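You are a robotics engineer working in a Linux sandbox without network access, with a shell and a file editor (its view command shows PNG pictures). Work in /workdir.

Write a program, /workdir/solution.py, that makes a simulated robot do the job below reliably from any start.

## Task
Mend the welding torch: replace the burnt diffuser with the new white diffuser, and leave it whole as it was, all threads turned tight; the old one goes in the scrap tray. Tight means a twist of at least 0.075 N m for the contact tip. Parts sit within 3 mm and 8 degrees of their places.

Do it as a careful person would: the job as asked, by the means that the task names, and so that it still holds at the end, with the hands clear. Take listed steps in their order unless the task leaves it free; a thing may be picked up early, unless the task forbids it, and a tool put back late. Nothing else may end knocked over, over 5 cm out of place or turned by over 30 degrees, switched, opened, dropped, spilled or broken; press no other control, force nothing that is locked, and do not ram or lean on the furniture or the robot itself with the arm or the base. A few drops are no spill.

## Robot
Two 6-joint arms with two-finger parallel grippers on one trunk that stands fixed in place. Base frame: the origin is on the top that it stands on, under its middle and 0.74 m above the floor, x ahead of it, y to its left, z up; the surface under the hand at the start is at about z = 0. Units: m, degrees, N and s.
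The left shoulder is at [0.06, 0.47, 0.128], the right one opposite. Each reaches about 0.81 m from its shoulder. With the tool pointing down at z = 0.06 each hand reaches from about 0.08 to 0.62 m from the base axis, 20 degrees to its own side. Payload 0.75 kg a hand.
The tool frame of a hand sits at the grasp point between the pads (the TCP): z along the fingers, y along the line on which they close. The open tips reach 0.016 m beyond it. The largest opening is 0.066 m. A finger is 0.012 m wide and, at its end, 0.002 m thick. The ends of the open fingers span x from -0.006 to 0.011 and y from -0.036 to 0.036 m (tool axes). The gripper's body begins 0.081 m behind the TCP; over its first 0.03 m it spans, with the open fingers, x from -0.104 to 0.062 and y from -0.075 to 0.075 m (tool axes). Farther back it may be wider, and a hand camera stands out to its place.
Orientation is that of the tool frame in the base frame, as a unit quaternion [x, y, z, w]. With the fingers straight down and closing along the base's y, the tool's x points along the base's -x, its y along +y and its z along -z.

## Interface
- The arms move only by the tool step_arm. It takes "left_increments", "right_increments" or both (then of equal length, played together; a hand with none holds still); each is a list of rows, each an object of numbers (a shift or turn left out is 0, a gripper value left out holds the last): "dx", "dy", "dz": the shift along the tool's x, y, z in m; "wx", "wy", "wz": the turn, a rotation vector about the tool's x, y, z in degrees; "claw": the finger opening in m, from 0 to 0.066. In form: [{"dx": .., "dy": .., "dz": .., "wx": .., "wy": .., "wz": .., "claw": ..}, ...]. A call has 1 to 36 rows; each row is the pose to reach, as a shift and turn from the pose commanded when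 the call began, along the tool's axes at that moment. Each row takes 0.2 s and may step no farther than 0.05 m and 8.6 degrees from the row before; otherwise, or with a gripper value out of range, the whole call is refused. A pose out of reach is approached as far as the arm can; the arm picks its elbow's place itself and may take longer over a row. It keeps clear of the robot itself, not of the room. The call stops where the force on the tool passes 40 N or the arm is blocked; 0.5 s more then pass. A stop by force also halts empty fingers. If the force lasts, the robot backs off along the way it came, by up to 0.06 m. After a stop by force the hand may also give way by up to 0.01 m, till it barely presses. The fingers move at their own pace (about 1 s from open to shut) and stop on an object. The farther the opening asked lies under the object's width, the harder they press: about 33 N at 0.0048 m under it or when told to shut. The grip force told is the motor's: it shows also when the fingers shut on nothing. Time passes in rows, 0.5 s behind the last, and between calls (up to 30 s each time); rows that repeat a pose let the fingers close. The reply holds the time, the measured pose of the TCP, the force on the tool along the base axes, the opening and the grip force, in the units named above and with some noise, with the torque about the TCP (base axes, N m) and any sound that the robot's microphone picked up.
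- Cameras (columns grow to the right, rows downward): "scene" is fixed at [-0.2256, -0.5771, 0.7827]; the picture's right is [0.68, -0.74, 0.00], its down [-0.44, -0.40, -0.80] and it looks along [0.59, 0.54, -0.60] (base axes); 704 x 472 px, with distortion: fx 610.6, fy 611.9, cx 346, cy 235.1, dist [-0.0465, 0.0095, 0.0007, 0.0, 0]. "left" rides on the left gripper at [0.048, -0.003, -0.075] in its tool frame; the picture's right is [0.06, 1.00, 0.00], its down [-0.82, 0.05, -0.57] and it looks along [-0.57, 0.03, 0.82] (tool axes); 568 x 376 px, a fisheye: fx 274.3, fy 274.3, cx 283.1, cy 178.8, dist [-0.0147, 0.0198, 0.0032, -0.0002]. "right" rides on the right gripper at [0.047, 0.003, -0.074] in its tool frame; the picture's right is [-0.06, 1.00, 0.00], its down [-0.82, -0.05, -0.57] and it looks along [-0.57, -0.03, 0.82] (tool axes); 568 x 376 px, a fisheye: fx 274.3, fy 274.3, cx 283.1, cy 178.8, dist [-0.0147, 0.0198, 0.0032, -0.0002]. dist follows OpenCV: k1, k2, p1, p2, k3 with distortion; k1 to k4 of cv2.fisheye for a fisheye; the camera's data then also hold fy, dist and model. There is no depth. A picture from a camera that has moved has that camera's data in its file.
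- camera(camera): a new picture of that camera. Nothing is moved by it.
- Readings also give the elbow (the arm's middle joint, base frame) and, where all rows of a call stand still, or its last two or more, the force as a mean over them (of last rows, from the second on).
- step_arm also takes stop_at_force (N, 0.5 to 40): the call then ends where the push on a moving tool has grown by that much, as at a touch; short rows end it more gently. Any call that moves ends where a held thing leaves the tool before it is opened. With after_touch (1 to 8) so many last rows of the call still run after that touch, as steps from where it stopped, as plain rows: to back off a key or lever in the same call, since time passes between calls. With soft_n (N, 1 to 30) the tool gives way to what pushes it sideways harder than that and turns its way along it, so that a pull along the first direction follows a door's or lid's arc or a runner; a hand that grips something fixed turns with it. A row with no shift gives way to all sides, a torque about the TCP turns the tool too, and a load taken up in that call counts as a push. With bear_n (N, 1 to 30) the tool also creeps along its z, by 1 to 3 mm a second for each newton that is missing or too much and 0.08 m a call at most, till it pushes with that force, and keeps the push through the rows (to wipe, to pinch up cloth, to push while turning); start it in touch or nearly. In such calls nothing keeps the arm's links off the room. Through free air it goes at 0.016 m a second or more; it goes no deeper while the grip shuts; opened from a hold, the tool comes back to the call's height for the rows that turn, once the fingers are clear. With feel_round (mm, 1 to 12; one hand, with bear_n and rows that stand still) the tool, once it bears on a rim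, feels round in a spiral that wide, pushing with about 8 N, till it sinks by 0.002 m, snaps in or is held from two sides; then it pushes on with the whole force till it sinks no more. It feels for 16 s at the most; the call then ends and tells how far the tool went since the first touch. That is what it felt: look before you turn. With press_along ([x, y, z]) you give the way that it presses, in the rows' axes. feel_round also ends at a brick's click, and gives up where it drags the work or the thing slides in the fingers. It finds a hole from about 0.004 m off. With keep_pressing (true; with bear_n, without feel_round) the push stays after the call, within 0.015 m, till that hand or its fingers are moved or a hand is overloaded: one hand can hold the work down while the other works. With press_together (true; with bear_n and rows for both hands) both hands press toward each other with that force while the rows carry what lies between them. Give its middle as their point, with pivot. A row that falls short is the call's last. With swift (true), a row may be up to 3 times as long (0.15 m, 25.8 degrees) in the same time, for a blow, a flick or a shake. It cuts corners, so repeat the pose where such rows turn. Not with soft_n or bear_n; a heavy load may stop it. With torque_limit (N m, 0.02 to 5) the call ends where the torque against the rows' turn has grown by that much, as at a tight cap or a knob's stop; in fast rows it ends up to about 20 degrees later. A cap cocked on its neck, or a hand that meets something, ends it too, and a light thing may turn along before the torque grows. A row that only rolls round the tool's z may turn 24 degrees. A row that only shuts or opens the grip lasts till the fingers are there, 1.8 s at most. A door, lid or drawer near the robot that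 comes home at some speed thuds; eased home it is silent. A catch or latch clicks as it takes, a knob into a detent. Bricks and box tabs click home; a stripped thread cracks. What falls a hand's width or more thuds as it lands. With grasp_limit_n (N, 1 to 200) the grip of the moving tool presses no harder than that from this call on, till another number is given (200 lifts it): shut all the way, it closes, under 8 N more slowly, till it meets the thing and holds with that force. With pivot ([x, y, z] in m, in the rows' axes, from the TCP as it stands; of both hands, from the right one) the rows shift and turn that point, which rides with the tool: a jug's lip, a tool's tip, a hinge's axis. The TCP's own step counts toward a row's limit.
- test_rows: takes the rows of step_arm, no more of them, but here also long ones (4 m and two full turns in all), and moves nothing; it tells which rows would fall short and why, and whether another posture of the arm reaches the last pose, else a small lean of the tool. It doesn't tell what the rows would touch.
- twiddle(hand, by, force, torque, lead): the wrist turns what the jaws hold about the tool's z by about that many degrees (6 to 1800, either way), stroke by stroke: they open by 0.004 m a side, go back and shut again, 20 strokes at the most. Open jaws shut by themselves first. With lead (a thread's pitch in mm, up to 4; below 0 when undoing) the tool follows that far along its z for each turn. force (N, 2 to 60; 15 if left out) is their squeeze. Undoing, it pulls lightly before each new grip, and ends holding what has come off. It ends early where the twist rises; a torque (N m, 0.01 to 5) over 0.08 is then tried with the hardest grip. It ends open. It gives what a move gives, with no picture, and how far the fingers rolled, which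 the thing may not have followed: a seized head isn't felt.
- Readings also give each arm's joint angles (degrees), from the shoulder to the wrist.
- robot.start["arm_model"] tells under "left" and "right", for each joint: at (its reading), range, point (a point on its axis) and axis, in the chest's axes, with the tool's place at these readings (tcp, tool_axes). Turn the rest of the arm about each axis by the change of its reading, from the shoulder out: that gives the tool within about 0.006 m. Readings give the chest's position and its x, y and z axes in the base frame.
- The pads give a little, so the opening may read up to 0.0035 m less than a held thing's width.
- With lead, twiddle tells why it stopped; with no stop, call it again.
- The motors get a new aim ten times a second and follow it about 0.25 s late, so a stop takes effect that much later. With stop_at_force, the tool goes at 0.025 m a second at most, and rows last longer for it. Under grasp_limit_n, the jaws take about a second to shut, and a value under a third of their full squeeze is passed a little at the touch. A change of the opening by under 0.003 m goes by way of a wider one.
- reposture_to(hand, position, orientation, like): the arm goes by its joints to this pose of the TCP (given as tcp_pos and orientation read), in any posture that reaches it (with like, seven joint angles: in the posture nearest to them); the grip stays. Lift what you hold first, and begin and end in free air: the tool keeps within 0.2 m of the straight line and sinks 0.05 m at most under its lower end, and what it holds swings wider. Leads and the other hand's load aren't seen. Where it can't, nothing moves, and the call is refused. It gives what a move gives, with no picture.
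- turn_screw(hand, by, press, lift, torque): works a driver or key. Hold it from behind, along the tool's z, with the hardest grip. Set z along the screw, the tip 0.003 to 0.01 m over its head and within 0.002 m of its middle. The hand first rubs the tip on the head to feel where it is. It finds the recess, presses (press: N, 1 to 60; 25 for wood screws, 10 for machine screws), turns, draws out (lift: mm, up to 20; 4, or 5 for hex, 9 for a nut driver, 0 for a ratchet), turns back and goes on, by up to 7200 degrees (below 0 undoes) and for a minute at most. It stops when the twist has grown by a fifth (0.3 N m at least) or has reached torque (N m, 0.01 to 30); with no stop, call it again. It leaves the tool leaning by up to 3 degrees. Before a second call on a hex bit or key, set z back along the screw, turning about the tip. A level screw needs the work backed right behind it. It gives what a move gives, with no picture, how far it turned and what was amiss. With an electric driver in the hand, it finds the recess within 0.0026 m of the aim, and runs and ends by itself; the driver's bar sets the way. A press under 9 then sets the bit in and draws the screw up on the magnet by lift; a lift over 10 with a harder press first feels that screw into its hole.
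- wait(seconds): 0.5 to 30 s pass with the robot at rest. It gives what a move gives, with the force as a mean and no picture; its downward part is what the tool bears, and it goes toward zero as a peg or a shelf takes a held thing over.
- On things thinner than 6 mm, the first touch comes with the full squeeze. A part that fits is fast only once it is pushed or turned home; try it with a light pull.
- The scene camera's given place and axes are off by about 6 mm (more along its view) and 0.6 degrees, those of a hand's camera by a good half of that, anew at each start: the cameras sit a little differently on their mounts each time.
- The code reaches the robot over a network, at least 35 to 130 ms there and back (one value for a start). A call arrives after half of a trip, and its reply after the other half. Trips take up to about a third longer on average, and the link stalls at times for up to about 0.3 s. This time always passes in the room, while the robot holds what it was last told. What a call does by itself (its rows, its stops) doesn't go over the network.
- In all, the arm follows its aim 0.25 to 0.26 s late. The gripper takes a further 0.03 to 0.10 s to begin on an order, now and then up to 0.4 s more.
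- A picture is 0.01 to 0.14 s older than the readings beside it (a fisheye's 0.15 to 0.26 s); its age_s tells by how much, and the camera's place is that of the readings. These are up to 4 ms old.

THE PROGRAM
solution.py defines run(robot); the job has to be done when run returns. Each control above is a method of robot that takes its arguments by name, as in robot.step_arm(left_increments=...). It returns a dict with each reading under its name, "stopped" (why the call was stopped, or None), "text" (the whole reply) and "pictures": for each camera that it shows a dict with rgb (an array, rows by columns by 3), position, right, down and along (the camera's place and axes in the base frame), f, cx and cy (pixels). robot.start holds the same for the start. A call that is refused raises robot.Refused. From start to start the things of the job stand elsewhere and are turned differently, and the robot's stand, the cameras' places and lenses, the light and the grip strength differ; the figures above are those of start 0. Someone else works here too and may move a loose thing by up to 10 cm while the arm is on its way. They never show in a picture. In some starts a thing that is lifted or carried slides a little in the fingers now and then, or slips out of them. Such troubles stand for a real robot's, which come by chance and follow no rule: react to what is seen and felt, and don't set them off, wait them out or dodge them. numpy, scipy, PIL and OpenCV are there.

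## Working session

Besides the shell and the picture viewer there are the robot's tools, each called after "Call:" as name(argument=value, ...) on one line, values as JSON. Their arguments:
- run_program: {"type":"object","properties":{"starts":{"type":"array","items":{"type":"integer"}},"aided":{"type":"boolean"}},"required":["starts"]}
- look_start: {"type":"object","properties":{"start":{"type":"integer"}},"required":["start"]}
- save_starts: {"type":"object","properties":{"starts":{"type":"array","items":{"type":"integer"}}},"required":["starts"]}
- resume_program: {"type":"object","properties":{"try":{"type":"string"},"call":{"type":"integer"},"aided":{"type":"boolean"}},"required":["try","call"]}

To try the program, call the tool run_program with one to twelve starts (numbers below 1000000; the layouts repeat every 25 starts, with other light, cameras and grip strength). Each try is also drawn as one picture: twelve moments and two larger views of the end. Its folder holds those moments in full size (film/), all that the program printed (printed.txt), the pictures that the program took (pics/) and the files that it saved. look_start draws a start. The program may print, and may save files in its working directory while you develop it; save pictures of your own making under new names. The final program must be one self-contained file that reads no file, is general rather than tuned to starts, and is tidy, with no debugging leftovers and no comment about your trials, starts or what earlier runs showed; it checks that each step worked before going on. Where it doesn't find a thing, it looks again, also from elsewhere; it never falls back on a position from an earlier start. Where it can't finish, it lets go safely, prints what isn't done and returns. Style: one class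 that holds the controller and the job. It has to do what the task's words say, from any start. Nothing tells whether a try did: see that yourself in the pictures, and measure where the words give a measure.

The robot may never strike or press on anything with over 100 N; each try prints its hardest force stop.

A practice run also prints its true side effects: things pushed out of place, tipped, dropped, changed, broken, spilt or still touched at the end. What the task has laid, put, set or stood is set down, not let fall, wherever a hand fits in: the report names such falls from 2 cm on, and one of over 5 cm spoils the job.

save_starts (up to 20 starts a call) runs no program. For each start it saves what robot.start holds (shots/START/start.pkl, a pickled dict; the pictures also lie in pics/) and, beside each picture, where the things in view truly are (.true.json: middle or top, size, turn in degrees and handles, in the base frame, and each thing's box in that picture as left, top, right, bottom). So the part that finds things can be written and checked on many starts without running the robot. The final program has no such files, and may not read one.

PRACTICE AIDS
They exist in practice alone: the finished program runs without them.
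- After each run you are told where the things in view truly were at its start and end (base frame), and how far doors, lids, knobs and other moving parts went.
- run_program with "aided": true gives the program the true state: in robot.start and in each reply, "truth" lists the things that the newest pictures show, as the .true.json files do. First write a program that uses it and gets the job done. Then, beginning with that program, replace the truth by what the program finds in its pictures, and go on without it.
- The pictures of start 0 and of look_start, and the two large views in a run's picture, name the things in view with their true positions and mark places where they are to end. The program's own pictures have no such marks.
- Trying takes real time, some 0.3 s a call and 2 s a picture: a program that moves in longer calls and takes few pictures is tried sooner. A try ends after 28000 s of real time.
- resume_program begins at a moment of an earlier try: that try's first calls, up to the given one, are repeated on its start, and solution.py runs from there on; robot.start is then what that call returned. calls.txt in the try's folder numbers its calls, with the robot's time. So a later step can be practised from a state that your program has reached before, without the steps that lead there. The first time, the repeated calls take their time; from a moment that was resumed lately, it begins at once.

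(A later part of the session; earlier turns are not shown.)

```bash
cd /workdir && cat src/a_head.py src/b_arm.py
```

```text
"""Mend a welding torch with two arms: swap its burnt diffuser for the new white one.

Places are given in the torch's frame: the origin is on the table under the torch's head, z points up
and y toward the parts rack. A part's own frame has its origin in the middle of its lower end and z
along its axis. Every thing is modelled as a few convex pieces, which serve both to find it in the
hand cameras' pictures and to keep the hands clear of it.
"""
from itertools import chain, product
from types import SimpleNamespace

import cv2
import numpy as np
from numpy.linalg import inv, norm
from scipy.spatial import ConvexHull
from scipy.spatial.distance import cdist

UP = np.array([0.0, 0.0, 1.0])
STILL = np.eye(4)


def unit(v):
    return v / (norm(v, axis=-1, keepdims=True) + 1e-12)


def rot(vector):
    return cv2.Rodrigues(np.asarray(vector, float))[0]


def rotvec(matrix):
    return cv2.Rodrigues(np.ascontiguousarray(matrix[:3, :3]))[0].ravel()


def frame(origin=(0, 0, 0), axes=np.eye(3)):
    pose = np.eye(4)
    pose[:3, :3], pose[:3, 3] = axes, origin
    return pose


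def spin(degrees, axis=2):
    return frame(axes=rot(np.radians(degrees) * np.eye(3)[axis]))


def nudge(change):
    """The pose that a rotation vector and a shift, six numbers in all, stand for."""
    return frame(change[3:6], rot(change[:3]))


def apply(pose, points):
    return np.asarray(points) @ pose[:3, :3].T + pose[:3, 3]


def gap(start, end):
    """The rotation vector and the shift that lead from one pose to another."""
    return np.r_[rotvec(end[:3, :3] @ start[:3, :3].T), end[:3, 3] - start[:3, 3]]


def tool(place, heading, lean=0.0):
    """A tool pose whose camera faces the heading, with the fingers tipped that way from straight down."""
    return frame(place) @ spin(heading) @ spin(180 - lean, 1)


def tones(rgb):
    """Colours on a scale on which the light's tint is an offset and its brightness counts little."""
    logs = np.log(np.asarray(rgb, np.float32) + 8)
    return logs - 0.6 * logs.mean(-1, keepdims=True)


def piece(points, colour=None, solid=True):
    """A convex piece of a thing. One without a colour only hides what lies behind it."""
    points = np.array(points, float)
    planes = np.unique(ConvexHull(points).equations.round(6), axis=0) if solid else None
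    return SimpleNamespace(points=points, colour=colour, planes=planes)


def block(xs, ys, zs, colour=None):
    return piece(list(product(xs, ys, zs)), colour, solid=len(zs) > 1)


def lathe(profile, colour=None, at=(0, 0), sides=24):
    """A turned piece with the given (radius, height) profile; a single pair gives a flat disc."""
    angles = np.arange(sides) * 2 * np.pi / sides
    points = [(at[0] + r * np.cos(a), at[1] + r * np.sin(a), z) for r, z in profile for a in angles]
    return piece(points, colour, solid=len(profile) > 1)


def rod(start, end, radius):
    corners = unit(np.array([p for p in product((-1, 0, 1), repeat=3) if any(p)], float)) * radius
    return piece(np.vstack([corners + start, corners + end]))


TABLE, BLUE, SLATE, PAPER = (135, 170, 150), (80, 165, 225), (80, 82, 92), (235, 240, 238)
BLACK, HOLE, STEEL, RED = (45, 48, 50), (25, 22, 18), (205, 205, 205), (190, 45, 60)
BRASS, BRIGHT_BRASS, COPPER = (120, 115, 55), (225, 205, 115), (140, 80, 42)


def diffuser(side, end, bore):
    return [lathe([(0.01, 0), (0.01, 0.024)], side)] + [
        lathe([(r, z)], colour) for z in (0, 0.024) for r, colour in ((0.0098, end), (0.0066, bore))]


SHAPES = {
    "base": [block((-0.0448, 0.0448), (-0.11, 0.0396), (0, 0.008), BLUE),
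             block((-0.0853, -0.0147), (0.0965, 0.304), (0, 0.003), SLATE),
             block((-0.0853, -0.0147), (0.11, 0.2905), (0, 0.014), SLATE),
             *[lathe([(0.0037, 0.0092)], STEEL, at) for at in product((-0.033, 0.033), (-0.0986, 0.028))],
             *[block((-0.083, -0.0694), (y - 0.0273, y + 0.0273), (0.0142,), PAPER) for y in (0.1401, 0.2003, 0.2605)],
             lathe([(0.0077, 0.0142)], PAPER, (-0.05, 0.2003)),
             lathe([(0.0042, 0.0142)], HOLE, (-0.05, 0.2003)),
             lathe([(0.005, 0.014), (0.005, 0.025)], None, (-0.05, 0.1401), 8),
             lathe([(0.009, 0.014), (0.009, 0.025)], None, (-0.05, 0.2605), 8)],
    "torch": [piece([(x, y, z) for x in (-0.024, 0.024)
                     for y, z in ((-0.088, 0.008), (-0.088, 0.034), (-0.056, 0.034), (-0.024, 0.008))]),
              rod((0, -0.040, 0.030), (0, -0.036, 0.034), 0.0145),
              rod((0, -0.033, 0.038), (0, -0.008, 0.066), 0.010),
              rod((0, -0.008, 0.066), (0, 0, 0.082), 0.010),
              lathe([(0.0135, 0.090), (0.0135, 0.103)], BLACK),
              lathe([(0.011, 0.103), (0.011, 0.1235)], BRASS),
              lathe([(0.0104, 0.1245)], BRIGHT_BRASS),
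              lathe([(0.006, 0.1245), (0.006, 0.1485)], BRASS),
              lathe([(0.0056, 0.1495)], BRIGHT_BRASS),
              lathe([(0.0045, 0.1495)], HOLE)],
    "nozzle": [lathe([(0.0135, 0), (0.0135, 0.062), (0.0102, 0.084)], (100, 115, 108)),
               lathe([(0.0115, 0)], HOLE), lathe([(0.01, 0.084)], (165, 165, 165)), lathe([(0.0079, 0.084)], HOLE)],
    "tip": [lathe([(0.003, 0), (0.003, 0.0095)], COPPER),
            lathe([(0.00866, 0.0095), (0.00866, 0.025)], COPPER, sides=6),
            lathe([(0.006, 0.025), (0.006, 0.036), (0.0036, 0.045)], COPPER),
            lathe([(0.0034, 0.045)], (190, 110, 60))],
    "old diffuser": diffuser((48, 46, 46), (60, 58, 58), HOLE),
    "new diffuser": diffuser((185, 190, 190), (240, 242, 240), (110, 112, 112)),
    "tray": [block((-0.0515, 0.0515), (-0.0615, 0.0615), (0, 0.004), RED)] + [
        piece([(x * (0.0515 + z / 10), y * (0.0615 + z / 10), z) for x in xs for y in ys for z in (0, 0.03)], RED)
        for wall in ((-1, -0.95), (0.95, 1)) for xs, ys in ((wall, (-1, 1)), ((-1, 1), wall))],
    "leaflet": [piece([(x, y, z) for x, z in ((0, 0), (0.135, 0.265), (0.193, 0)) for y in (-0.21, 0.21)])],
}
# Points on the leaflet's face, just inside its lower edge and its sides, and the same just outside.
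LEAFLET_RIM = np.array([[(0.51 * z, y, z) for y, z in [(y, 0.012 * s) for y in np.linspace(-0.2, 0.2, 30)] + [
    (side * (0.21 - 0.01 * s), z) for side in (-1, 1) for z in np.linspace(0.01, 0.13, 8)]] for s in (1, -1)])

NOZZLE, TIP, OLD, NEW = "nozzle", "tip", "old diffuser", "new diffuser"
# Each part's size; where on its axis it is gripped, by which point of the pads; and on the torch the
# height of its seat and the height at which its lower end first meets anything.
PARTS = {
    NOZZLE: SimpleNamespace(width=0.027, length=0.084, hold=0.048, pad=(0.001, 0, 0.004), seat=0.103, entry=0.185),
    TIP: SimpleNamespace(width=0.015, length=0.045, hold=0.024, pad=(0.0, 0, 0.008), seat=0.140, entry=0.1495),
    OLD: SimpleNamespace(width=0.020, length=0.024, hold=0.0145, pad=(0.002, 0, 0.008), seat=0.125, entry=0.1495),
    NEW: SimpleNamespace(width=0.020, length=0.024, hold=0.0145, pad=(0.002, 0, 0.008), seat=0.125, entry=0.1495),
}
SEATS = {name: frame((0, 0, part.seat)) for name, part in PARTS.items()}
STEM_TOP = 0.1495
PITCH, THREAD = 0.00125, 0.0054  # of the tip's thread, and how deep it goes in
TIP_LOOSE = frame(UP * THREAD) @ SEATS[TIP]  # where the tip rests before its thread takes
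SPARE = 0.013  # by how much the jaws open wider than a part
LEANS = (0, 15, -15, 25, -25, 33, -33, -38, 42, -42, 50, 57)  # angles between the fingers and a held part's axis

# The hand, in the tool's frame. A finger's y counts outward from its pad.
FINGER = np.array([[(x, y, z) for x in xs for y in ys] for z, xs, ys in (
    (0.016, (-0.002, 0.008), (0, 0.003)), (-0.026, (-0.018, 0.017), (0.002, 0.021)),
    (-0.065, (-0.029, 0.026), (0.004, 0.032)))])
HAND_BOXES = (((-0.024, 0.024), (-0.075, 0.075), (-0.105, -0.075)), ((-0.062, 0.062), (-0.03, 0.03), (-0.135, -0.081)),
              ((-0.104, -0.06), (-0.027, 0.027), (-0.11, -0.081)), ((-0.115, -0.06), (-0.027, 0.027), (-0.14, -0.09)))
FINGER_EDGES = np.array([[(-0.0208, 0.0052, -0.0358), (-0.002, -0.0001, 0.016)],
                         [(-0.002, -0.0001, 0.016), (0.0076, 0, 0.016)],
                         [(0.0083, 0.003, 0.0136), (0.0162, 0.0202, -0.0258)]])
FINGER_POINTS = np.vstack([a + (b - a) * t for a, b in zip(FINGER, FINGER[1:]) for t in np.linspace(0, 1, 7)])
FINGER_POINTS = np.vstack([FINGER_POINTS, (FINGER_POINTS[1::4] + FINGER_POINTS[3::4]) / 2])
HAND_POINTS = np.array([p for box in HAND_BOXES for p in product(
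    *[np.linspace(a, b, 2 + int((b - a) / 0.016)) for a, b in box])
    if any(np.isclose(c, ends).any() for c, ends in zip(p, box))])

WRIST, REACH = (0, 0, -0.2), 0.597  # the wrist in the tool's frame, and how far it may be from the shoulder
JOINTS = [0, 1, 3, 4, 5, 6]  # the moving ones among the seven that are read
# How far a joint's command must lie below (first row) or above it before friction lets it move.
STICTION = np.radians([[-0.14, -1.75, -0.75, -0.05, -0.18, -0.1], [0.14, -0.25, -0.1, 0.05, 0.18, 0.1]])


def hand_points(opening):
    """Points on the hand's surface, and the room that each should have."""
    fingers = FINGER_POINTS + [0, opening / 2, 0]
    points = np.vstack([fingers, fingers * [1, -1, 1], HAND_POINTS])
    return points, np.interp(-points[:, 2], [-0.016, 0.03, 0.08], [0.0025, 0.006, 0.013])


class TorchRepair:
    """The controller of both arms and the job. A step that fails raises RuntimeError."""

    def __init__(self, robot):
        self.robot = robot
        self.now = robot.start
        self.random = np.random.default_rng(0)
        self.arms = [self.describe_arm(name) for name in ("left", "right")]
        self.places = {}  # the known things that no hand holds
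        self.seated = set()  # the parts that are home on the torch
        self.last_seen = {}
        self.turner = self.helper = None  # the arm that screws the tip, and the other
        self.tight = self.inspected = False

    def note(self, *words):
        pass


    def mark(self, tag):
        pass

    # ---- Arms ----

    def describe_arm(self, name):
        start = self.robot.start
        model, chest = start["arm_model"][name], np.array(start["chest position"])
        signs = np.array([1, 1, 1, 1, 1, 1] if name == "left" else [-1, 1, 1, -1, 1, -1])  # undo the mirroring
        arm = SimpleNamespace(
            name=name, signs=signs, at=np.radians(model["at"])[JOINTS] * signs, limits=np.radians(model["range"])[JOINTS],
            points=np.array(model["point"])[JOINTS] + chest, axes=unit(np.array(model["axis"])[JOINTS] * signs[:, None]),
            tool=frame(np.array(model["tcp"]) + chest, rot(rotvec(np.array(model["tool_axes"]).T))),
            base=STILL, part=None, grasp=None, resting=False)
        # The estimated errors: six joint offsets, the camera's turn and shift on its mount, the base's shift.
        arm.error = np.zeros(15)
        arm.covariance = np.diag(np.r_[np.radians([3, 1.5, 1.5, 2.5, 2, 2]), [0.006] * 3, 0.002, 0.002, 0.004,
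                                       0.05, 0.05, 0.003] ** 2)
        picture = start["pictures"][name]
        axes = np.array([picture["right"], picture["down"], picture["along"]]).T
        arm.aim = self.reading(arm)
        arm.mount = inv(arm.aim) @ frame(picture["position"], rot(rotvec(axes)))
        arm.seen_at = self.joints(arm)
        return arm

    def other(self, arm):
        return self.arms[arm is self.arms[0]]

    def reading(self, arm):
        *vector, scalar = self.now[arm.name + "_orientation"]
        turn = unit(np.array(vector, float)) * 2 * np.arctan2(norm(vector), scalar)
        return frame(self.now[arm.name + "_tcp_pos"], rot(turn))

    def opening(self, arm):
        return self.now[arm.name + "_grip_width"]

    @staticmethod
    def forward(arm, q):
        """The tool's pose, its Jacobian and the joints' places in the robot's frame."""
        pose, points, axes = np.eye(4), np.empty((6, 3)), np.empty((6, 3))
        for i, (point, axis, angle) in enumerate(zip(arm.points, arm.axes, q - arm.at)):
            points[i], axes[i], turn = apply(pose, point), pose[:3, :3] @ axis, rot(axis * angle)
            pose = pose @ frame(point - turn @ point, turn)
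        pose = pose @ arm.tool
        return pose, np.vstack([axes.T, np.cross(axes, pose[:3, 3] - points).T]), points

    def joints(self, arm):
        """The joint angles, sharpened by the finer reading of the tool's position."""
        q = np.radians(self.now[arm.name + "_joint angles"])[JOINTS] * arm.signs
        pose, jacobian, _ = self.forward(arm, q)
        weights = np.repeat([1.0, 20.0], 3)
        slope = jacobian * weights[:, None]
        return q + np.linalg.solve(slope.T @ slope + 4 * np.eye(6), slope.T @ (weights * gap(pose, self.reading(arm))))

    def command(self, arm):
        """The joint angles that the arm was last told to take."""
        q = self.joints(arm)
        for _ in range(4):
            pose, jacobian, _ = self.forward(arm, q)
            q = q + np.linalg.solve(jacobian.T @ jacobian + 1e-6 * np.eye(6), jacobian.T @ gap(pose, arm.aim))
        return q

    def pose(self, arm, q=None, error=None):
        """Where the tool truly is in the torch's frame."""
        q, error = self.joints(arm) if q is None else q, arm.error if error is None else error
        return frame(error[12:]) @ arm.base @ self.forward(arm, q + error[:6])[0]

    @staticmethod
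    def mount(arm, error=None):
        return arm.mount @ nudge((arm.error if error is None else error)[6:12])

    def camera(self, arm, q=None, error=None):
        return self.pose(arm, q, error) @ self.mount(arm, error)

    @staticmethod
    def shoulder(arm):
        return apply(arm.base, arm.points[1]) + arm.error[12:]

    def solve(self, arm, pose, q=None):
        """Joint angles that put the tool at a pose, the nearest to q if given; None if it's out of reach."""
        goal = inv(frame(arm.error[12:]) @ arm.base) @ pose
        wrist = apply(goal, WRIST) - arm.points[1]
        if norm(wrist) > REACH:
            return None
        if q is None:
            azimuth = np.arctan2(wrist[1], wrist[0])
            roll = np.arctan2(-goal[0, 1], goal[1, 1]) - azimuth
            q = np.array([-azimuth, 0.3, 1.1, 0, 1.2, (roll + np.pi) % (2 * np.pi) - np.pi])
        weights = np.repeat([0.2, 1.0], 3)
        for _ in range(25):
            at, jacobian, _ = self.forward(arm, q + arm.error[:6])
            miss, slope = weights * gap(at, goal), jacobian * weights[:, None]
            if norm(miss) < 2e-5:
                inside = (q > arm.limits[:, 0] + 0.1) & (q < arm.limits[:, 1] - 0.1)
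                return q if inside.all() and q[2] > 0.3 and q[4] > 0.3 else None
            change = np.linalg.solve(slope.T @ slope + 1e-5 * np.eye(6), slope.T @ miss)
            q = q + change * min(1, 0.5 / np.abs(change).max())
        return None

    def within_reach(self, arm, pose, point):
        """The pose, leant about a point of the tool just as far as the arm's length demands."""
        centre = apply(pose, point)
        axis = unit(np.cross(centre - self.shoulder(arm), UP))
        for angle in np.arange(0, 0.2, 0.005):
            leant = frame(centre, rot(axis * angle)) @ frame(-centre) @ pose
            if norm(apply(leant, WRIST) - self.shoulder(arm)) < REACH:
                break
        return leant

    # ---- Moving ----

    def play(self, arm, commands, claw=None, **options):
        """Takes the arm's command through the given joint angles. Tells whether it wasn't stopped."""
        poses, last = [], self.command(arm)
        for q in commands:
            for count in range(1, 200):
                steps = [self.forward(arm, q)[0] for q in np.linspace(last, q, count + 1)]
                gaps = np.array([gap(a, b) for a, b in zip(steps, steps[1:])])
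                if norm(gaps[:, :3], axis=1).max() < np.radians(8) and norm(gaps[:, 3:], axis=1).max() < 0.04:
                    break
            poses, last = poses + steps[1:], q
        for first in range(0, len(poses), 36):
            rows = []
            for pose in poses[first:first + 36]:
                change = inv(arm.aim) @ pose
                values = np.r_[change[:3, 3], np.degrees(rotvec(change))].tolist()
                rows.append(dict(zip(("dx", "dy", "dz", "wx", "wy", "wz"), values), **({"claw": claw} if claw else {})))
            self.now = self.robot.step_arm(**{arm.name + "_increments": rows}, **options)
            arm.aim = pose
            if self.now["stopped"] or "short" in self.now["text"]:
                self.resume(arm)
                return False
        return True

    def resume(self, arm):
        """After a stop, makes the place where the arm stands its command."""
        pose = self.reading(arm)
        turn = rotvec(pose)
        self.now = self.robot.reposture_to(
            hand=arm.name, position=pose[:3, 3].tolist(), like=self.now[arm.name + "_joint angles"],
            orientation=np.r_[unit(turn) * np.sin(norm(turn) / 2), np.cos(norm(turn) / 2)].tolist())
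        arm.aim = pose

    def jaws(self, arm, claw, **options):
        self.now = self.robot.step_arm(**{arm.name + "_increments": [{"claw": claw}]}, **options)

    def roll(self, arm, degrees, pace=23, **options):
        """Rolls the hand, counterclockwise from above for degrees over 0. Tells whether it wasn't stopped."""
        calls = int(np.ceil(abs(degrees) / min(120, 36 * pace)))
        for _ in range(calls):
            angles = np.linspace(0, -degrees / calls, 1 + int(np.ceil(abs(degrees) / calls / pace)))[1:]
            self.now = self.robot.step_arm(**{arm.name + "_increments": [{"wz": a} for a in angles.tolist()]}, **options)
            arm.aim = arm.aim @ spin(angles[-1])
            if self.now["stopped"] or "short" in self.now["text"]:
                self.resume(arm)
                return False
        return True

    def check_hold(self, arm):
        name = arm.part
        if name and self.opening(arm) < PARTS[name].width - 0.006:
            self.last_seen[name], arm.part = self.pose(arm)[:3, 3] * [1, 1, 0], None
            raise RuntimeError("the %s slipped out of the fingers" % name)

    def relax(self, arm):
        """Takes away any push or pull without moving the arm."""
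        q = self.joints(arm)
        self.play(arm, [q + STICTION.mean(0)])

    def steer(self, arm, goal, point=(0, 0, 0)):
        """One short move that takes a point of the tool toward its place at the goal pose.

        A joint that has to turn back ends up less exactly, so it is left alone unless it is needed."""
        q, goal = self.joints(arm), self.within_reach(arm, goal, point)
        tension, pose = self.command(arm) - q, self.pose(arm, q)
        weights = np.array([0.05, 0.05, 0.02, 1, 1, 0.5])
        miss = weights * gap(pose @ frame(point), goal @ frame(point))
        slope = np.array([weights * gap(pose @ frame(point), self.pose(arm, q + 1e-4 * e) @ frame(point)) / 1e-4
                          for e in np.eye(6)]).T
        best = None
        for moving in product((0, 1), repeat=6):
            change = np.linalg.lstsq(slope * moving, miss, rcond=None)[0] * moving
            needed = np.where(change > 0, np.maximum(tension, STICTION[1]), np.minimum(tension, STICTION[0]))
            doubt = (0.0004 + 0.25 * np.abs(needed - tension) ** 0.5 * 0.07) * moving
            cost = norm(slope @ change - miss) ** 2 + norm(slope * doubt) ** 2
            if best is None or cost < best[0]:
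                best = cost, q + change + np.where(moving, needed, np.clip(tension, *STICTION))
        if not self.play(arm, [best[1]]):
            raise RuntimeError("the %s arm was stopped" % arm.name)
        self.check_hold(arm)

    def settle(self, arm, goal, point=(0, 0, 0), within=0.0005):
        goal = self.within_reach(arm, goal, point)
        for _ in range(7):
            miss = gap(self.pose(arm) @ frame(point), goal @ frame(point))
            self.note("   settle", np.degrees(miss[:3]).round(2), (miss[3:] * 1e3).round(2))
            if norm(miss[3:5]) < within and abs(miss[5]) < 0.002 and norm(miss[:2]) < 0.02:
                return
            self.steer(arm, goal, point)

    def feed(self, arm, goal, way, step, point=(0, 0, 0), guided=False, lag=0.008):
        """Moves the tool along a direction, step by step, till it is level with the goal pose or has
        fallen behind its command by lag. Gives the distance left. A guided tool isn't steered sideways."""
        behind = 0.0
        for _ in range(80):
            pose = self.pose(arm)
            left = (apply(goal, point) - apply(pose, point)) @ way
            if left < 0.001 or behind > lag:
                break
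            stride = min(step, left)
            self.steer(arm, frame(way * stride) @ pose if guided else frame(way * (stride - left)) @ goal, point)
            went = (apply(self.pose(arm), point) - apply(pose, point)) @ way
            behind = max(0.0, behind + stride - 1.5 * went)
            self.note("   feed", (np.array([stride, went, left - went, behind]) * 1e3).round(1),
                      (gap(self.pose(arm) @ frame(point), goal @ frame(point))[3:5] * 1e3).round(1),
                      self.now[arm.name + "_wrist_force"])
        return left

    def ladder(self, arm, q, width):
        """Joint angles that draw the hand up from q rung by rung, and in toward the shoulder where it must."""
        rungs = [q]
        for _ in range(8):
            pose = self.pose(arm, rungs[-1])
            inward = unit((self.shoulder(arm) - pose[:3, 3]) * [1, 1, 0])
            options = [self.solve(arm, frame(UP * up + inward * back) @ pose, rungs[-1])
                       for up, back in ((0.04, 0), (0.04, 0.025), (0.02, 0.045), (0.04, -0.025))]
            options = [q for q in options if q is not None]
            if options and pose[2, 3] < 0.33:
                rungs.append(max(options, key=lambda q: min(1.3, self.clearance(arm, q, width, passing=True))))
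        return rungs

    def travel(self, arm, goal, claw=None):
        """Goes to the given joint angles, drawing the arm up on the way as far as the things need."""
        def clear(a, b):
            count = 2 + int(np.abs((b - a) * [1, 1, 1, 0.5, 0.5, 0.3]).max() / 0.025)
            return all(self.clearance(arm, q, width, passing=True) >= enough for q in self.random.permutation(np.linspace(a, b, count)))

        start, width = self.joints(arm), max(self.opening(arm), claw or 0)
        enough = 0.85 * min([1.0] + [self.clearance(arm, q, width, passing=True) for q in (start, goal)])
        ups, downs = (self.ladder(arm, q, width) for q in (start, goal))
        for i, j in sorted(product(range(len(ups)), range(len(downs))), key=sum):
            path = ups[:i + 1] + downs[j::-1]
            if clear(ups[i], downs[j]) and all(map(clear, path, path[1:])):
                break
        else:
            raise RuntimeError("no clear way for the %s arm" % arm.name)
        commands, tension = [], np.clip(self.command(arm) - start, *STICTION)
        for a, b in zip(path, path[1:]):
            if np.abs(b - a).max() > 0.002:
                tension = np.where(np.abs(b - a) < 0.002, tension, np.where(b > a, STICTION[1], STICTION[0]))
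                commands += [a + tension] * (not commands) + [b + tension]
        self.note("travel", arm.name, i, j, round(enough, 2), np.degrees(goal).round())
        if not self.play(arm, commands, claw):
            raise RuntimeError("the %s arm was stopped on its way" % arm.name)
        self.check_hold(arm)

    def rest(self, arm):
        """Takes a hand out of the other's way, to its own side of the table."""
        if not arm.resting:
            place = apply(arm.base, (0.24, np.sign(arm.points[1][1]) * 0.5, 0.26)) + arm.error[12:]
            self.travel(arm, self.solve(arm, tool(place, np.degrees(rotvec(arm.base)[2]))))
            arm.resting = True

    def go(self, arm, goal, claw=None):
        """Travels once the other arm is out of the way."""
        self.rest(self.other(arm))
        arm.resting = False
        self.travel(arm, goal, claw)
```

```bash
cd /workdir && cat dev/e9.py dev/e10.py; grep -n "MARK inserted" runs/013_start3/debug.txt; awk '/MARK inserted/{f=1} f' runs/013_start3/debug.txt | grep -v "settle\|feed\|refine\|LOOK" | cut -c1-200 | head -70
```

```text
def screw_in(self, arm):
    access = self.insert(arm, frame(UP * THREAD) @ SEATS[TIP], np.radians(130))
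    self.mark("inserted")
    def show(tag):
        t = [(x["centre"], x["yaw"], x["tilt"]) for x in self.truth if x["name"] == "contact tip"]
        self.note(tag, "q5", round(np.degrees(self.joints(arm)[5]), 2), "tension", np.degrees(self.command(arm) - self.joints(arm)).round(2), "z", round(self.pose(arm)[2, 3] * 1e3, 2),
                  self.now[arm.name + "_wrist_force"], self.now[arm.name + "_wrist_torque"], self.opening(arm), t)
    show("in")
    total = 0
    for k in range(6):
        start = self.pose(arm)
        for _ in range(2):
            ok = self.roll(arm, -120, torque_limit=0.06); show(("stroke", ok))
        total += 240
        self.relax(arm)
        self.jaws(arm, 0.026); show("open")
        self.roll(arm, 240)
        goal = frame(-UP * PITCH * total / 360) @ access.place @ inv(self.grasp_for(TIP, 0))
        self.settle(arm, goal, PARTS[TIP].pad, 0.001)
        self.robot.camera(camera=arm.name)
        self.jaws(arm, 0.0); show("grip")
    self.mark("nearly")
    for k in range(40):
        ok = self.roll(arm, -6, pace=2, torque_limit=0.1); show(("slow", ok))
        if not ok or abs(self.now[arm.name + "_wrist_torque"][2]) > 0.1: break
    self.mark("tight")
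    for k in range(40):
        ok = self.roll(arm, -1.5, pace=1); show(("over", ok))
    raise SystemExit
Dev.screw_in = screw_in
def go_on(self):
    arm = self.turner
    def show(tag):
        t = [(x["centre"][2], x["yaw"], x["tilt"], x["foot_top_z"]) for x in self.truth if x["name"] in ("contact tip", "white diffuser")]
        self.note(tag, "q5", round(np.degrees(self.joints(arm)[5]), 2), "tn", np.degrees(self.command(arm) - self.joints(arm))[5].round(2), "z", round(self.pose(arm)[2, 3] * 1e3, 2),
                  self.now[arm.name + "_wrist_force"], self.now[arm.name + "_wrist_torque"][2], self.opening(arm), t)
    self.robot.camera(camera=arm.name)
    def until(limit, n):
        for k in range(n):
            self.roll(arm, -1.5, pace=1); show("on")
            if self.now[arm.name + "_wrist_torque"][2] > limit: break
    until(0.25, 30)
    for k in range(12):
        self.roll(arm, 1.0, pace=1); show("back")
    self.roll(arm, 100); show("far back")
    self.roll(arm, -95); show("far on")
    until(0.25, 60)
    self.jaws(arm, 0.026); self.roll(arm, 60)
    self.now = self.robot.twiddle(hand=arm.name, by=120, torque=0.12, lead=1.25); show("twiddle"); self.note(self.now["text"])
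    self.robot.camera(camera="scene")
Dev.go_on = go_on
287:[249 313s] MARK inserted call 249 cpu 18
[249 313s] MARK inserted call 249 cpu 18
[249 313s] in q5 111.8 tension [-0.13 -0.08  0.4  -0.04 -0.5   0.  ] z 175.5 [4.0, -6.6, 16.4] [0.47, 0.33, 0.03] 0.0141 [([0.36, 0.05, 0.168], 149.0, 0)]
[250 315s] ('stroke', True) q5 -7.5 tension [-0.13 -0.    0.08 -0.17  0.01 -0.68] z 174.58 [1.9, -3.3, 9.6] [0.12, 0.13, 0.02] 0.0141 [([0.36, 0.05, 0.167], 29.0, 0)]
[251 317s] ('stroke', True) q5 -127.61 tension [-0.18 -0.03  0.06 -0.1  -0.18 -0.56] z 174.2 [0.9, -2.9, 8.4] [0.21, 0.2, 0.0] 0.0144 [([0.36, 0.05, 0.167], -92.0, 0)]
[253 318s] open q5 -127.52 tension [-0.09 -0.99 -0.43  0.2  -0.01 -0.1 ] z 174.29 [1.4, -0.9, -0.7] [-0.05, -0.02, -0.01] 0.0264 [([0.36, 0.05, 0.167], -92.0, 0)]
[258 324s] grip q5 113.7 tension [-0.13 -0.57 -0.25 -0.04 -0.15  0.12] z 176.36 [-0.1, -0.2, 6.8] [0.09, 0.11, 0.05] 0.0141 [([0.36, 0.05, 0.167], -89.0, 0)]
[259 327s] ('stroke', True) q5 -5.49 tension [-0.21 -0.79  0.07  0.03 -0.46 -0.68] z 176.09 [-4.1, 3.4, 0.3] [0.02, -0.12, -0.01] 0.0141 [([0.36, 0.05, 0.166], 152.0, 0)]
[260 328s] ('stroke', True) q5 -125.4 tension [-0.21 -0.73 -0.09  0.   -0.4  -0.77] z 175.7 [-7.9, 10.4, 0.4] [-0.13, -0.23, 0.04] 0.0141 [([0.36, 0.05, 0.166], 31.0, 0)]
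[262 330s] open q5 -125.4 tension [-0.01 -1.04 -0.36  0.09 -0.07 -0.  ] z 175.68 [-2.0, 1.4, -1.1] [0.08, 0.08, -0.01] 0.0261 [([0.36, 0.05, 0.166], 31.0, 0)]
[270 339s] grip q5 113.51 tension [-0.05 -1.1  -0.18  0.09  0.16 -0.1 ] z 175.1 [-0.3, 0.5, -0.6] [-0.12, -0.02, 0.0] 0.0141 [([0.36, 0.05, 0.166], 31.0, 0)]
[271 341s] ('stroke', True) q5 -6.01 tension [-0.07 -1.05 -0.34 -0.04  0.54 -0.57] z 174.68 [7.7, -12.1, 10.2] [0.11, 0.03, 0.01] 0.0141 [([0.36, 0.05, 0.166], -89.0, 0)]
[272 343s] ('stroke', True) q5 -125.81 tension [-0.12 -1.06 -0.38  0.02  0.28 -0.77] z 174.39 [-0.2, 0.2, 0.5] [-0.3, -0.19, 0.02] 0.0141 [([0.36, 0.05, 0.165], 151.0, 0)]
[274 345s] open q5 -125.7 tension [-0.05 -1.02 -0.44  0.11  0.1  -0.11] z 174.09 [3.3, -3.9, 2.0] [0.13, 0.16, -0.05] 0.0261 [([0.36, 0.05, 0.165], 151.0, 0)]
[280 351s] grip q5 113.68 tension [-0.03 -1.04  0.13 -0.15 -0.43 -0.19] z 175.52 [1.8, -1.7, 6.7] [0.09, 0.05, 0.0] 0.0141 [([0.36, 0.05, 0.165], 151.0, 0)]
[281 354s] ('stroke', True) q5 -6.0 tension [-0.18 -1.02  0.01 -0.09  0.09 -0.5 ] z 175.08 [0.0, -1.4, 2.7] [-0.12, 0.05, 0.04] 0.0141 [([0.36, 0.05, 0.165], 30.0, 0)]
[282 356s] ('stroke', True) q5 -125.89 tension [-0.3  -1.01 -0.14 -0.1  -0.27 -0.61] z 174.41 [-0.6, -1.8, 6.3] [-0.25, -0.12, 0.04] 0.0141 [([0.36, 0.05, 0.164], -90.0, 0)]
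[284 358s] open q5 -125.99 tension [ 0.02 -0.92 -0.82  0.01  0.4   0.11] z 173.0 [4.1, -6.0, 2.8] [0.11, 0.12, -0.01] 0.0261 [([0.36, 0.05, 0.164], -90.0, 0)]
[294 368s] grip q5 113.31 tension [-0.11 -0.92 -0.06  0.03 -0.26 -0.11] z 174.09 [-1.7, 2.4, -0.3] [-0.15, 0.0, -0.03] 0.0141 [([0.36, 0.05, 0.164], -90.0, 0)]
[295 370s] ('stroke', True) q5 -5.91 tension [-0.19 -0.91 -0.19 -0.02  0.17 -0.88] z 173.48 [-2.1, 2.6, -0.7] [0.02, -0.12, 0.03] 0.0141 [([0.36, 0.05, 0.164], 151.0, 0)]
[296 372s] ('stroke', True) q5 -126.3 tension [-0.27 -0.9  -0.3   0.06 -0.05 -0.49] z 172.98 [-5.8, 4.4, -0.8] [-0.18, -0.22, 0.03] 0.0141 [([0.36, 0.05, 0.164], 30.0, 0)]
[298 374s] open q5 -126.38 tension [-0.02 -1.03 -0.38  0.07 -0.04  0.08] z 172.99 [-0.8, 1.8, 0.0] [0.04, 0.09, -0.01] 0.0261 [([0.36, 0.05, 0.164], 30.0, 0)]
[303 379s] grip q5 113.91 tension [ 0.05 -1.01 -0.61 -0.26  0.16  0.45] z 171.89 [2.7, -4.9, 5.0] [0.14, 0.15, -0.03] 0.0141 [([0.36, 0.05, 0.164], 30.0, 0)]
[304 382s] ('stroke', True) q5 -5.2 tension [-0.14 -1.15 -0.48 -0.02  0.34 -0.43] z 171.39 [-3.2, 1.6, -2.5] [-0.28, -0.2, 0.04] 0.0141 [([0.36, 0.05, 0.163], -89.0, 0)]
[305 384s] ('stroke', True) q5 -125.0 tension [-0.21 -1.34 -0.2  -0.04 -0.27 -0.64] z 171.12 [0.4, 0.0, 1.1] [-0.26, -0.16, 0.02] 0.0141 [([0.36, 0.05, 0.163], 151.0, 0)]
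[307 386s] open q5 -125.2 tension [-0.04 -1.   -0.58  0.09  0.15  0.2 ] z 170.33 [2.9, -2.8, 2.3] [0.01, 0.06, 0.04] 0.0261 [([0.36, 0.05, 0.163], 151.0, 0)]
[312 391s] grip q5 113.61 tension [-0.11 -0.95 -0.26 -0.02 -0.22 -0.28] z 175.3 [-4.0, 3.7, 0.3] [-0.06, -0.01, 0.04] 0.0141 [([0.36, 0.05, 0.163], 151.0, 0)]
[312 391s] MARK nearly call 312 cpu 18
[313 393s] ('slow', True) q5 107.61 tension [-0.11 -0.98 -0.21 -0.02 -0.23 -0.28] z 175.31 [0.9, -3.3, 5.1] [0.22, 0.06, 0.01] 0.0141 [([0.36, 0.05, 0.163], 145.0, 0)]
[314 394s] ('slow', True) q5 101.68 tension [-0.11 -0.95 -0.26 -0.   -0.17 -0.35] z 175.3 [-1.3, 1.1, 0.2] [0.11, 0.0, 0.02] 0.0141 [([0.36, 0.05, 0.163], 139.0, 0)]
[315 395s] ('slow', True) q5 95.7 tension [-0.1  -0.97 -0.25 -0.01 -0.15 -0.36] z 175.2 [1.2, -2.9, 5.2] [0.21, 0.15, 0.04] 0.0141 [([0.36, 0.05, 0.163], 133.0, 0)]
[316 396s] ('slow', True) q5 89.81 tension [-0.11 -0.94 -0.29 -0.   -0.09 -0.48] z 175.2 [1.3, -3.2, 4.5] [0.24, 0.13, 0.02] 0.0141 [([0.36, 0.05, 0.163], 127.0, 0)]
[317 397s] ('slow', True) q5 83.51 tension [-0.1  -0.88 -0.4  -0.02  0.03 -0.17] z 175.2 [3.4, -6.4, 7.0] [0.24, 0.09, 0.06] 0.0141 [([0.36, 0.05, 0.163], 121.0, 0)]
[318 399s] ('slow', True) q5 77.7 tension [-0.11 -0.95 -0.28 -0.01 -0.04 -0.36] z 175.2 [-4.6, 4.4, -0.5] [0.15, -0.05, 0.05] 0.0141 [([0.36, 0.05, 0.163], 115.0, 0)]
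[319 400s] ('slow', True) q5 71.5 tension [-0.11 -0.95 -0.28 -0.02 -0.03 -0.17] z 175.2 [-1.0, 0.3, 0.0] [0.12, 0.02, 0.03] 0.0141 [([0.36, 0.05, 0.163], 109.0, 0)]
[320 401s] ('slow', True) q5 65.81 tension [-0.07 -0.94 -0.31 -0.03  0.04 -0.47] z 175.09 [1.4, -3.0, 4.8] [0.24, 0.12, 0.03] 0.0141 [([0.36, 0.05, 0.163], 103.0, 0)]
[321 402s] ('slow', True) q5 59.71 tension [-0.08 -1.01 -0.2  -0.02 -0.05 -0.37] z 175.09 [1.1, -2.5, 5.4] [0.27, 0.16, 0.03] 0.0141 [([0.36, 0.05, 0.163], 97.0, 0)]
[322 404s] ('slow', True) q5 53.59 tension [-0.11 -0.93 -0.32  0.01  0.06 -0.26] z 175.1 [-2.5, 2.8, 0.6] [-0.02, -0.1, 0.05] 0.0141 [([0.36, 0.05, 0.163], 91.0, 0)]
[323 405s] ('slow', True) q5 47.89 tension [-0.11 -0.94 -0.31  0.01  0.06 -0.55] z 175.09 [-3.5, 4.0, 0.0] [-0.01, -0.1, 0.04] 0.0141 [([0.36, 0.05, 0.163], 85.0, 0)]
[324 406s] ('slow', True) q5 42.0 tension [-0.11 -0.95 -0.31 -0.01  0.08 -0.66] z 174.99 [-5.7, 6.7, -2.0] [-0.17, -0.2, 0.02] 0.0141 [([0.36, 0.05, 0.162], 79.0, 0)]
[325 407s] ('slow', True) q5 35.91 tension [-0.12 -1.   -0.23 -0.01  0.04 -0.57] z 174.98 [-5.9, 6.6, -1.4] [-0.16, -0.25, 0.07] 0.0141 [([0.36, 0.05, 0.162], 73.0, 0)]
[326 408s] ('slow', True) q5 30.09 tension [-0.13 -1.03 -0.19 -0.   -0.   -0.75] z 174.98 [-3.8, 3.7, 0.5] [-0.06, -0.13, 0.13] 0.0141 [([0.36, 0.05, 0.162], 67.0, 0)]
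[326 408s] MARK tight call 326 cpu 18
[327 409s] ('over', True) q5 28.89 tension [-0.13 -1.05 -0.14 -0.01 -0.04 -1.05] z 175.0 [0.8, -1.9, 0.5] [-0.08, -0.07, 0.13] 0.0141 [([0.36, 0.05, 0.162], 66.0, 0)]
[328 410s] ('over', True) q5 27.12 tension [-0.13 -1.03 -0.13 -0.03 -0.03 -0.78] z 175.19 [3.3, -5.4, 2.4] [0.12, 0.0, 0.13] 0.0141 [([0.36, 0.05, 0.162], 64.0, 0)]
[329 411s] ('over', True) q5 25.8 tension [-0.14 -1.03 -0.14 -0.04 -0.04 -0.96] z 175.19 [3.0, -4.9, 2.7] [0.1, 0.06, 0.23] 0.0141 [([0.36, 0.05, 0.162], 63.0, 0)]
[330 412s] ('over', True) q5 24.5 tension [-0.13 -1.02 -0.15 -0.04 -0.05 -1.16] z 175.2 [-3.3, 3.7, -0.2] [-0.15, -0.16, 0.19] 0.0141 [([0.36, 0.05, 0.162], 62.0, 0)]
[331 413s] ('over', True) q5 23.2 tension [-0.14 -1.03 -0.14 -0.02 -0.06 -1.36] z 175.19 [-2.8, 3.7, -0.5] [-0.15, -0.15, 0.25] 0.0141 [([0.36, 0.05, 0.162], 61.0, 0)]
[332 414s] ('over', True) q5 21.72 tension [-0.14 -1.23  0.2  -0.06 -0.4  -1.37] z 175.21 [-6.4, 10.6, -2.6] [-0.26, -0.18, 0.27] 0.0141 [([0.36, 0.05, 0.162], 60.0, 0)]
[333 415s] ('over', True) q5 20.1 tension [-0.15 -1.28  0.29 -0.03 -0.44 -1.25] z 175.2 [2.2, -3.2, 5.2] [0.16, 0.16, 0.29] 0.0141 [([0.36, 0.05, 0.162], 58.0, 0)]
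[334 416s] ('over', True) q5 19.0 tension [-0.14 -1.28  0.29 -0.03 -0.44 -1.66] z 175.2 [1.3, -4.2, 5.6] [0.14, 0.16, 0.39] 0.0141 [([0.36, 0.05, 0.162], 58.0, 0)]
[335 417s] ('over', True) q5 17.49 tension [-0.15 -1.19  0.14 -0.02 -0.28 -1.65] z 175.19 [3.3, -6.2, 6.3] [0.2, 0.1, 0.32] 0.0141 [([0.36, 0.05, 0.162], 57.0, 0)]
[336 418s] ('over', True) q5 16.12 tension [-0.14 -1.09 -0.04 -0.03 -0.06 -1.78] z 175.18 [4.4, -9.1, 10.5] [0.19, 0.15, 0.37] 0.0144 [([0.36, 0.05, 0.162], 56.0, 0)]
[337 419s] ('over', True) q5 14.69 tension [-0.14 -1.05 -0.11 -0.05 -0.04 -1.85] z 175.17 [-3.3, 3.0, -0.9] [-0.12, -0.21, 0.43] 0.0144 [([0.36, 0.05, 0.162], 55.0, 0)]
[338 420s] ('over', True) q5 13.32 tension [-0.15 -1.09 -0.03 -0.04 -0.14 -1.98] z 175.19 [-4.0, 3.6, 0.1] [-0.14, -0.14, 0.44] 0.0144 [([0.36, 0.05, 0.162], 54.0, 0)]
[339 422s] ('over', True) q5 11.59 tension [-0.15 -0.99 -0.22 -0.04  0.05 -1.75] z 175.17 [-4.2, 4.1, 0.4] [-0.14, -0.18, 0.46] 0.0144 [([0.36, 0.05, 0.162], 53.0, 0)]
[340 422s] ('over', True) q5 10.41 tension [-0.12 -1.   -0.19 -0.12 -0.01 -2.07] z 175.18 [-4.1, 3.7, -0.1] [-0.18, -0.1, 0.46] 0.0144 [([0.36, 0.05, 0.162], 52.0, 0)]
[341 423s] ('over', True) q5 8.78 tension [-0.12 -1.03 -0.15 -0.13 -0.06 -1.94] z 175.19 [-4.3, 3.8, -0.3] [-0.15, -0.14, 0.41] 0.0147 [([0.36, 0.05, 0.162], 52.0, 0)]
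[342 424s] ('over', True) q5 6.8 tension [-0.12 -0.92 -0.33 -0.14  0.07 -1.46] z 175.19 [-4.9, 4.1, -0.2] [-0.15, -0.16, 0.41] 0.0147 [([0.36, 0.05, 0.162], 51.0, 0)]
[343 425s] ('over', True) q5 5.6 tension [-0.13 -0.94 -0.29 -0.14  0.01 -1.75] z 175.18 [-4.1, 3.4, 0.1] [-0.12, -0.19, 0.44] 0.015 [([0.36, 0.05, 0.162], 51.0, 0)]
[344 426s] ('over', True) q5 4.01 tension [-0.1  -0.93 -0.33 -0.23  0.08 -1.66] z 175.09 [3.6, -8.1, 12.7] [0.28, 0.09, 0.38] 0.015 [([0.36, 0.05, 0.162], 50.0, 0)]
[345 427s] ('over', True) q5 2.51 tension [-0.11 -0.89 -0.43 -0.24  0.15 -1.67] z 174.88 [-3.8, 2.1, 0.3] [-0.12, -0.18, 0.38] 0.015 [([0.36, 0.05, 0.162], 50.0, 0)]
[346 428s] ('over', True) q5 1.1 tension [-0.1  -0.91 -0.41 -0.27  0.08 -1.76] z 174.89 [-3.7, 4.0, 0.3] [-0.07, -0.23, 0.4] 0.015 [([0.36, 0.05, 0.162], 49.0, 0)]
[347 429s] ('over', True) q5 -0.39 tension [-0.19 -0.9  -0.41 -0.07  0.07 -1.77] z 174.88 [0.1, -2.6, 4.1] [0.07, 0.16, 0.38] 0.0153 [([0.36, 0.05, 0.162], 49.0, 0)]
[348 430s] ('over', True) q5 -1.88 tension [-0.18 -0.9  -0.42 -0.09  0.07 -1.78] z 174.88 [0.3, -3.1, 5.8] [0.26, 0.03, 0.37] 0.0153 [([0.36, 0.05, 0.162], 49.0, 0)]
[349 432s] ('over', True) q5 -3.61 tension [-0.17 -0.95 -0.33 -0.09 -0.01 -1.55] z 174.91 [-8.0, 8.2, -3.0] [-0.11, -0.17, 0.37] 0.0156 [([0.36, 0.05, 0.162], 48.0, 0)]
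[350 432s] ('over', True) q5 -5.1 tension [-0.17 -1.01 -0.23 -0.09 -0.04 -1.56] z 174.89 [1.6, -4.7, 4.4] [0.2, 0.16, 0.35] 0.0156 [([0.36, 0.05, 0.162], 48.0, 0)]
[351 434s] ('over', True) q5 -6.81 tension [-0.16 -0.97 -0.3  -0.14  0.06 -1.35] z 174.87 [-3.8, 4.0, -0.8] [-0.18, -0.14, 0.32] 0.0159 [([0.36, 0.05, 0.162], 48.0, 0)]
[352 435s] ('over', True) q5 -8.59 tension [-0.15 -0.92 -0.4  -0.17  0.19 -1.07] z 174.87 [-0.8, -0.3, -0.5] [-0.09, -0.18, 0.23] 0.0159 [([0.36, 0.05, 0.162], 47.0, 0)]
[353 436s] ('over', True) q5 -10.01 tension [-0.15 -1.06 -0.14 -0.15 -0.12 -1.15] z 174.91 [-7.1, 7.5, -2.6] [-0.17, -0.18, 0.28] 0.0159 [([0.36, 0.05, 0.162], 47.0, 0)]
[354 437s] ('over', True) q5 -11.4 tension [-0.16 -1.12 -0.05 -0.16 -0.16 -1.25] z 174.9 [0.9, -3.4, 5.4] [0.19, 0.16, 0.29] 0.0159 [([0.36, 0.05, 0.162], 47.0, 0)]
```

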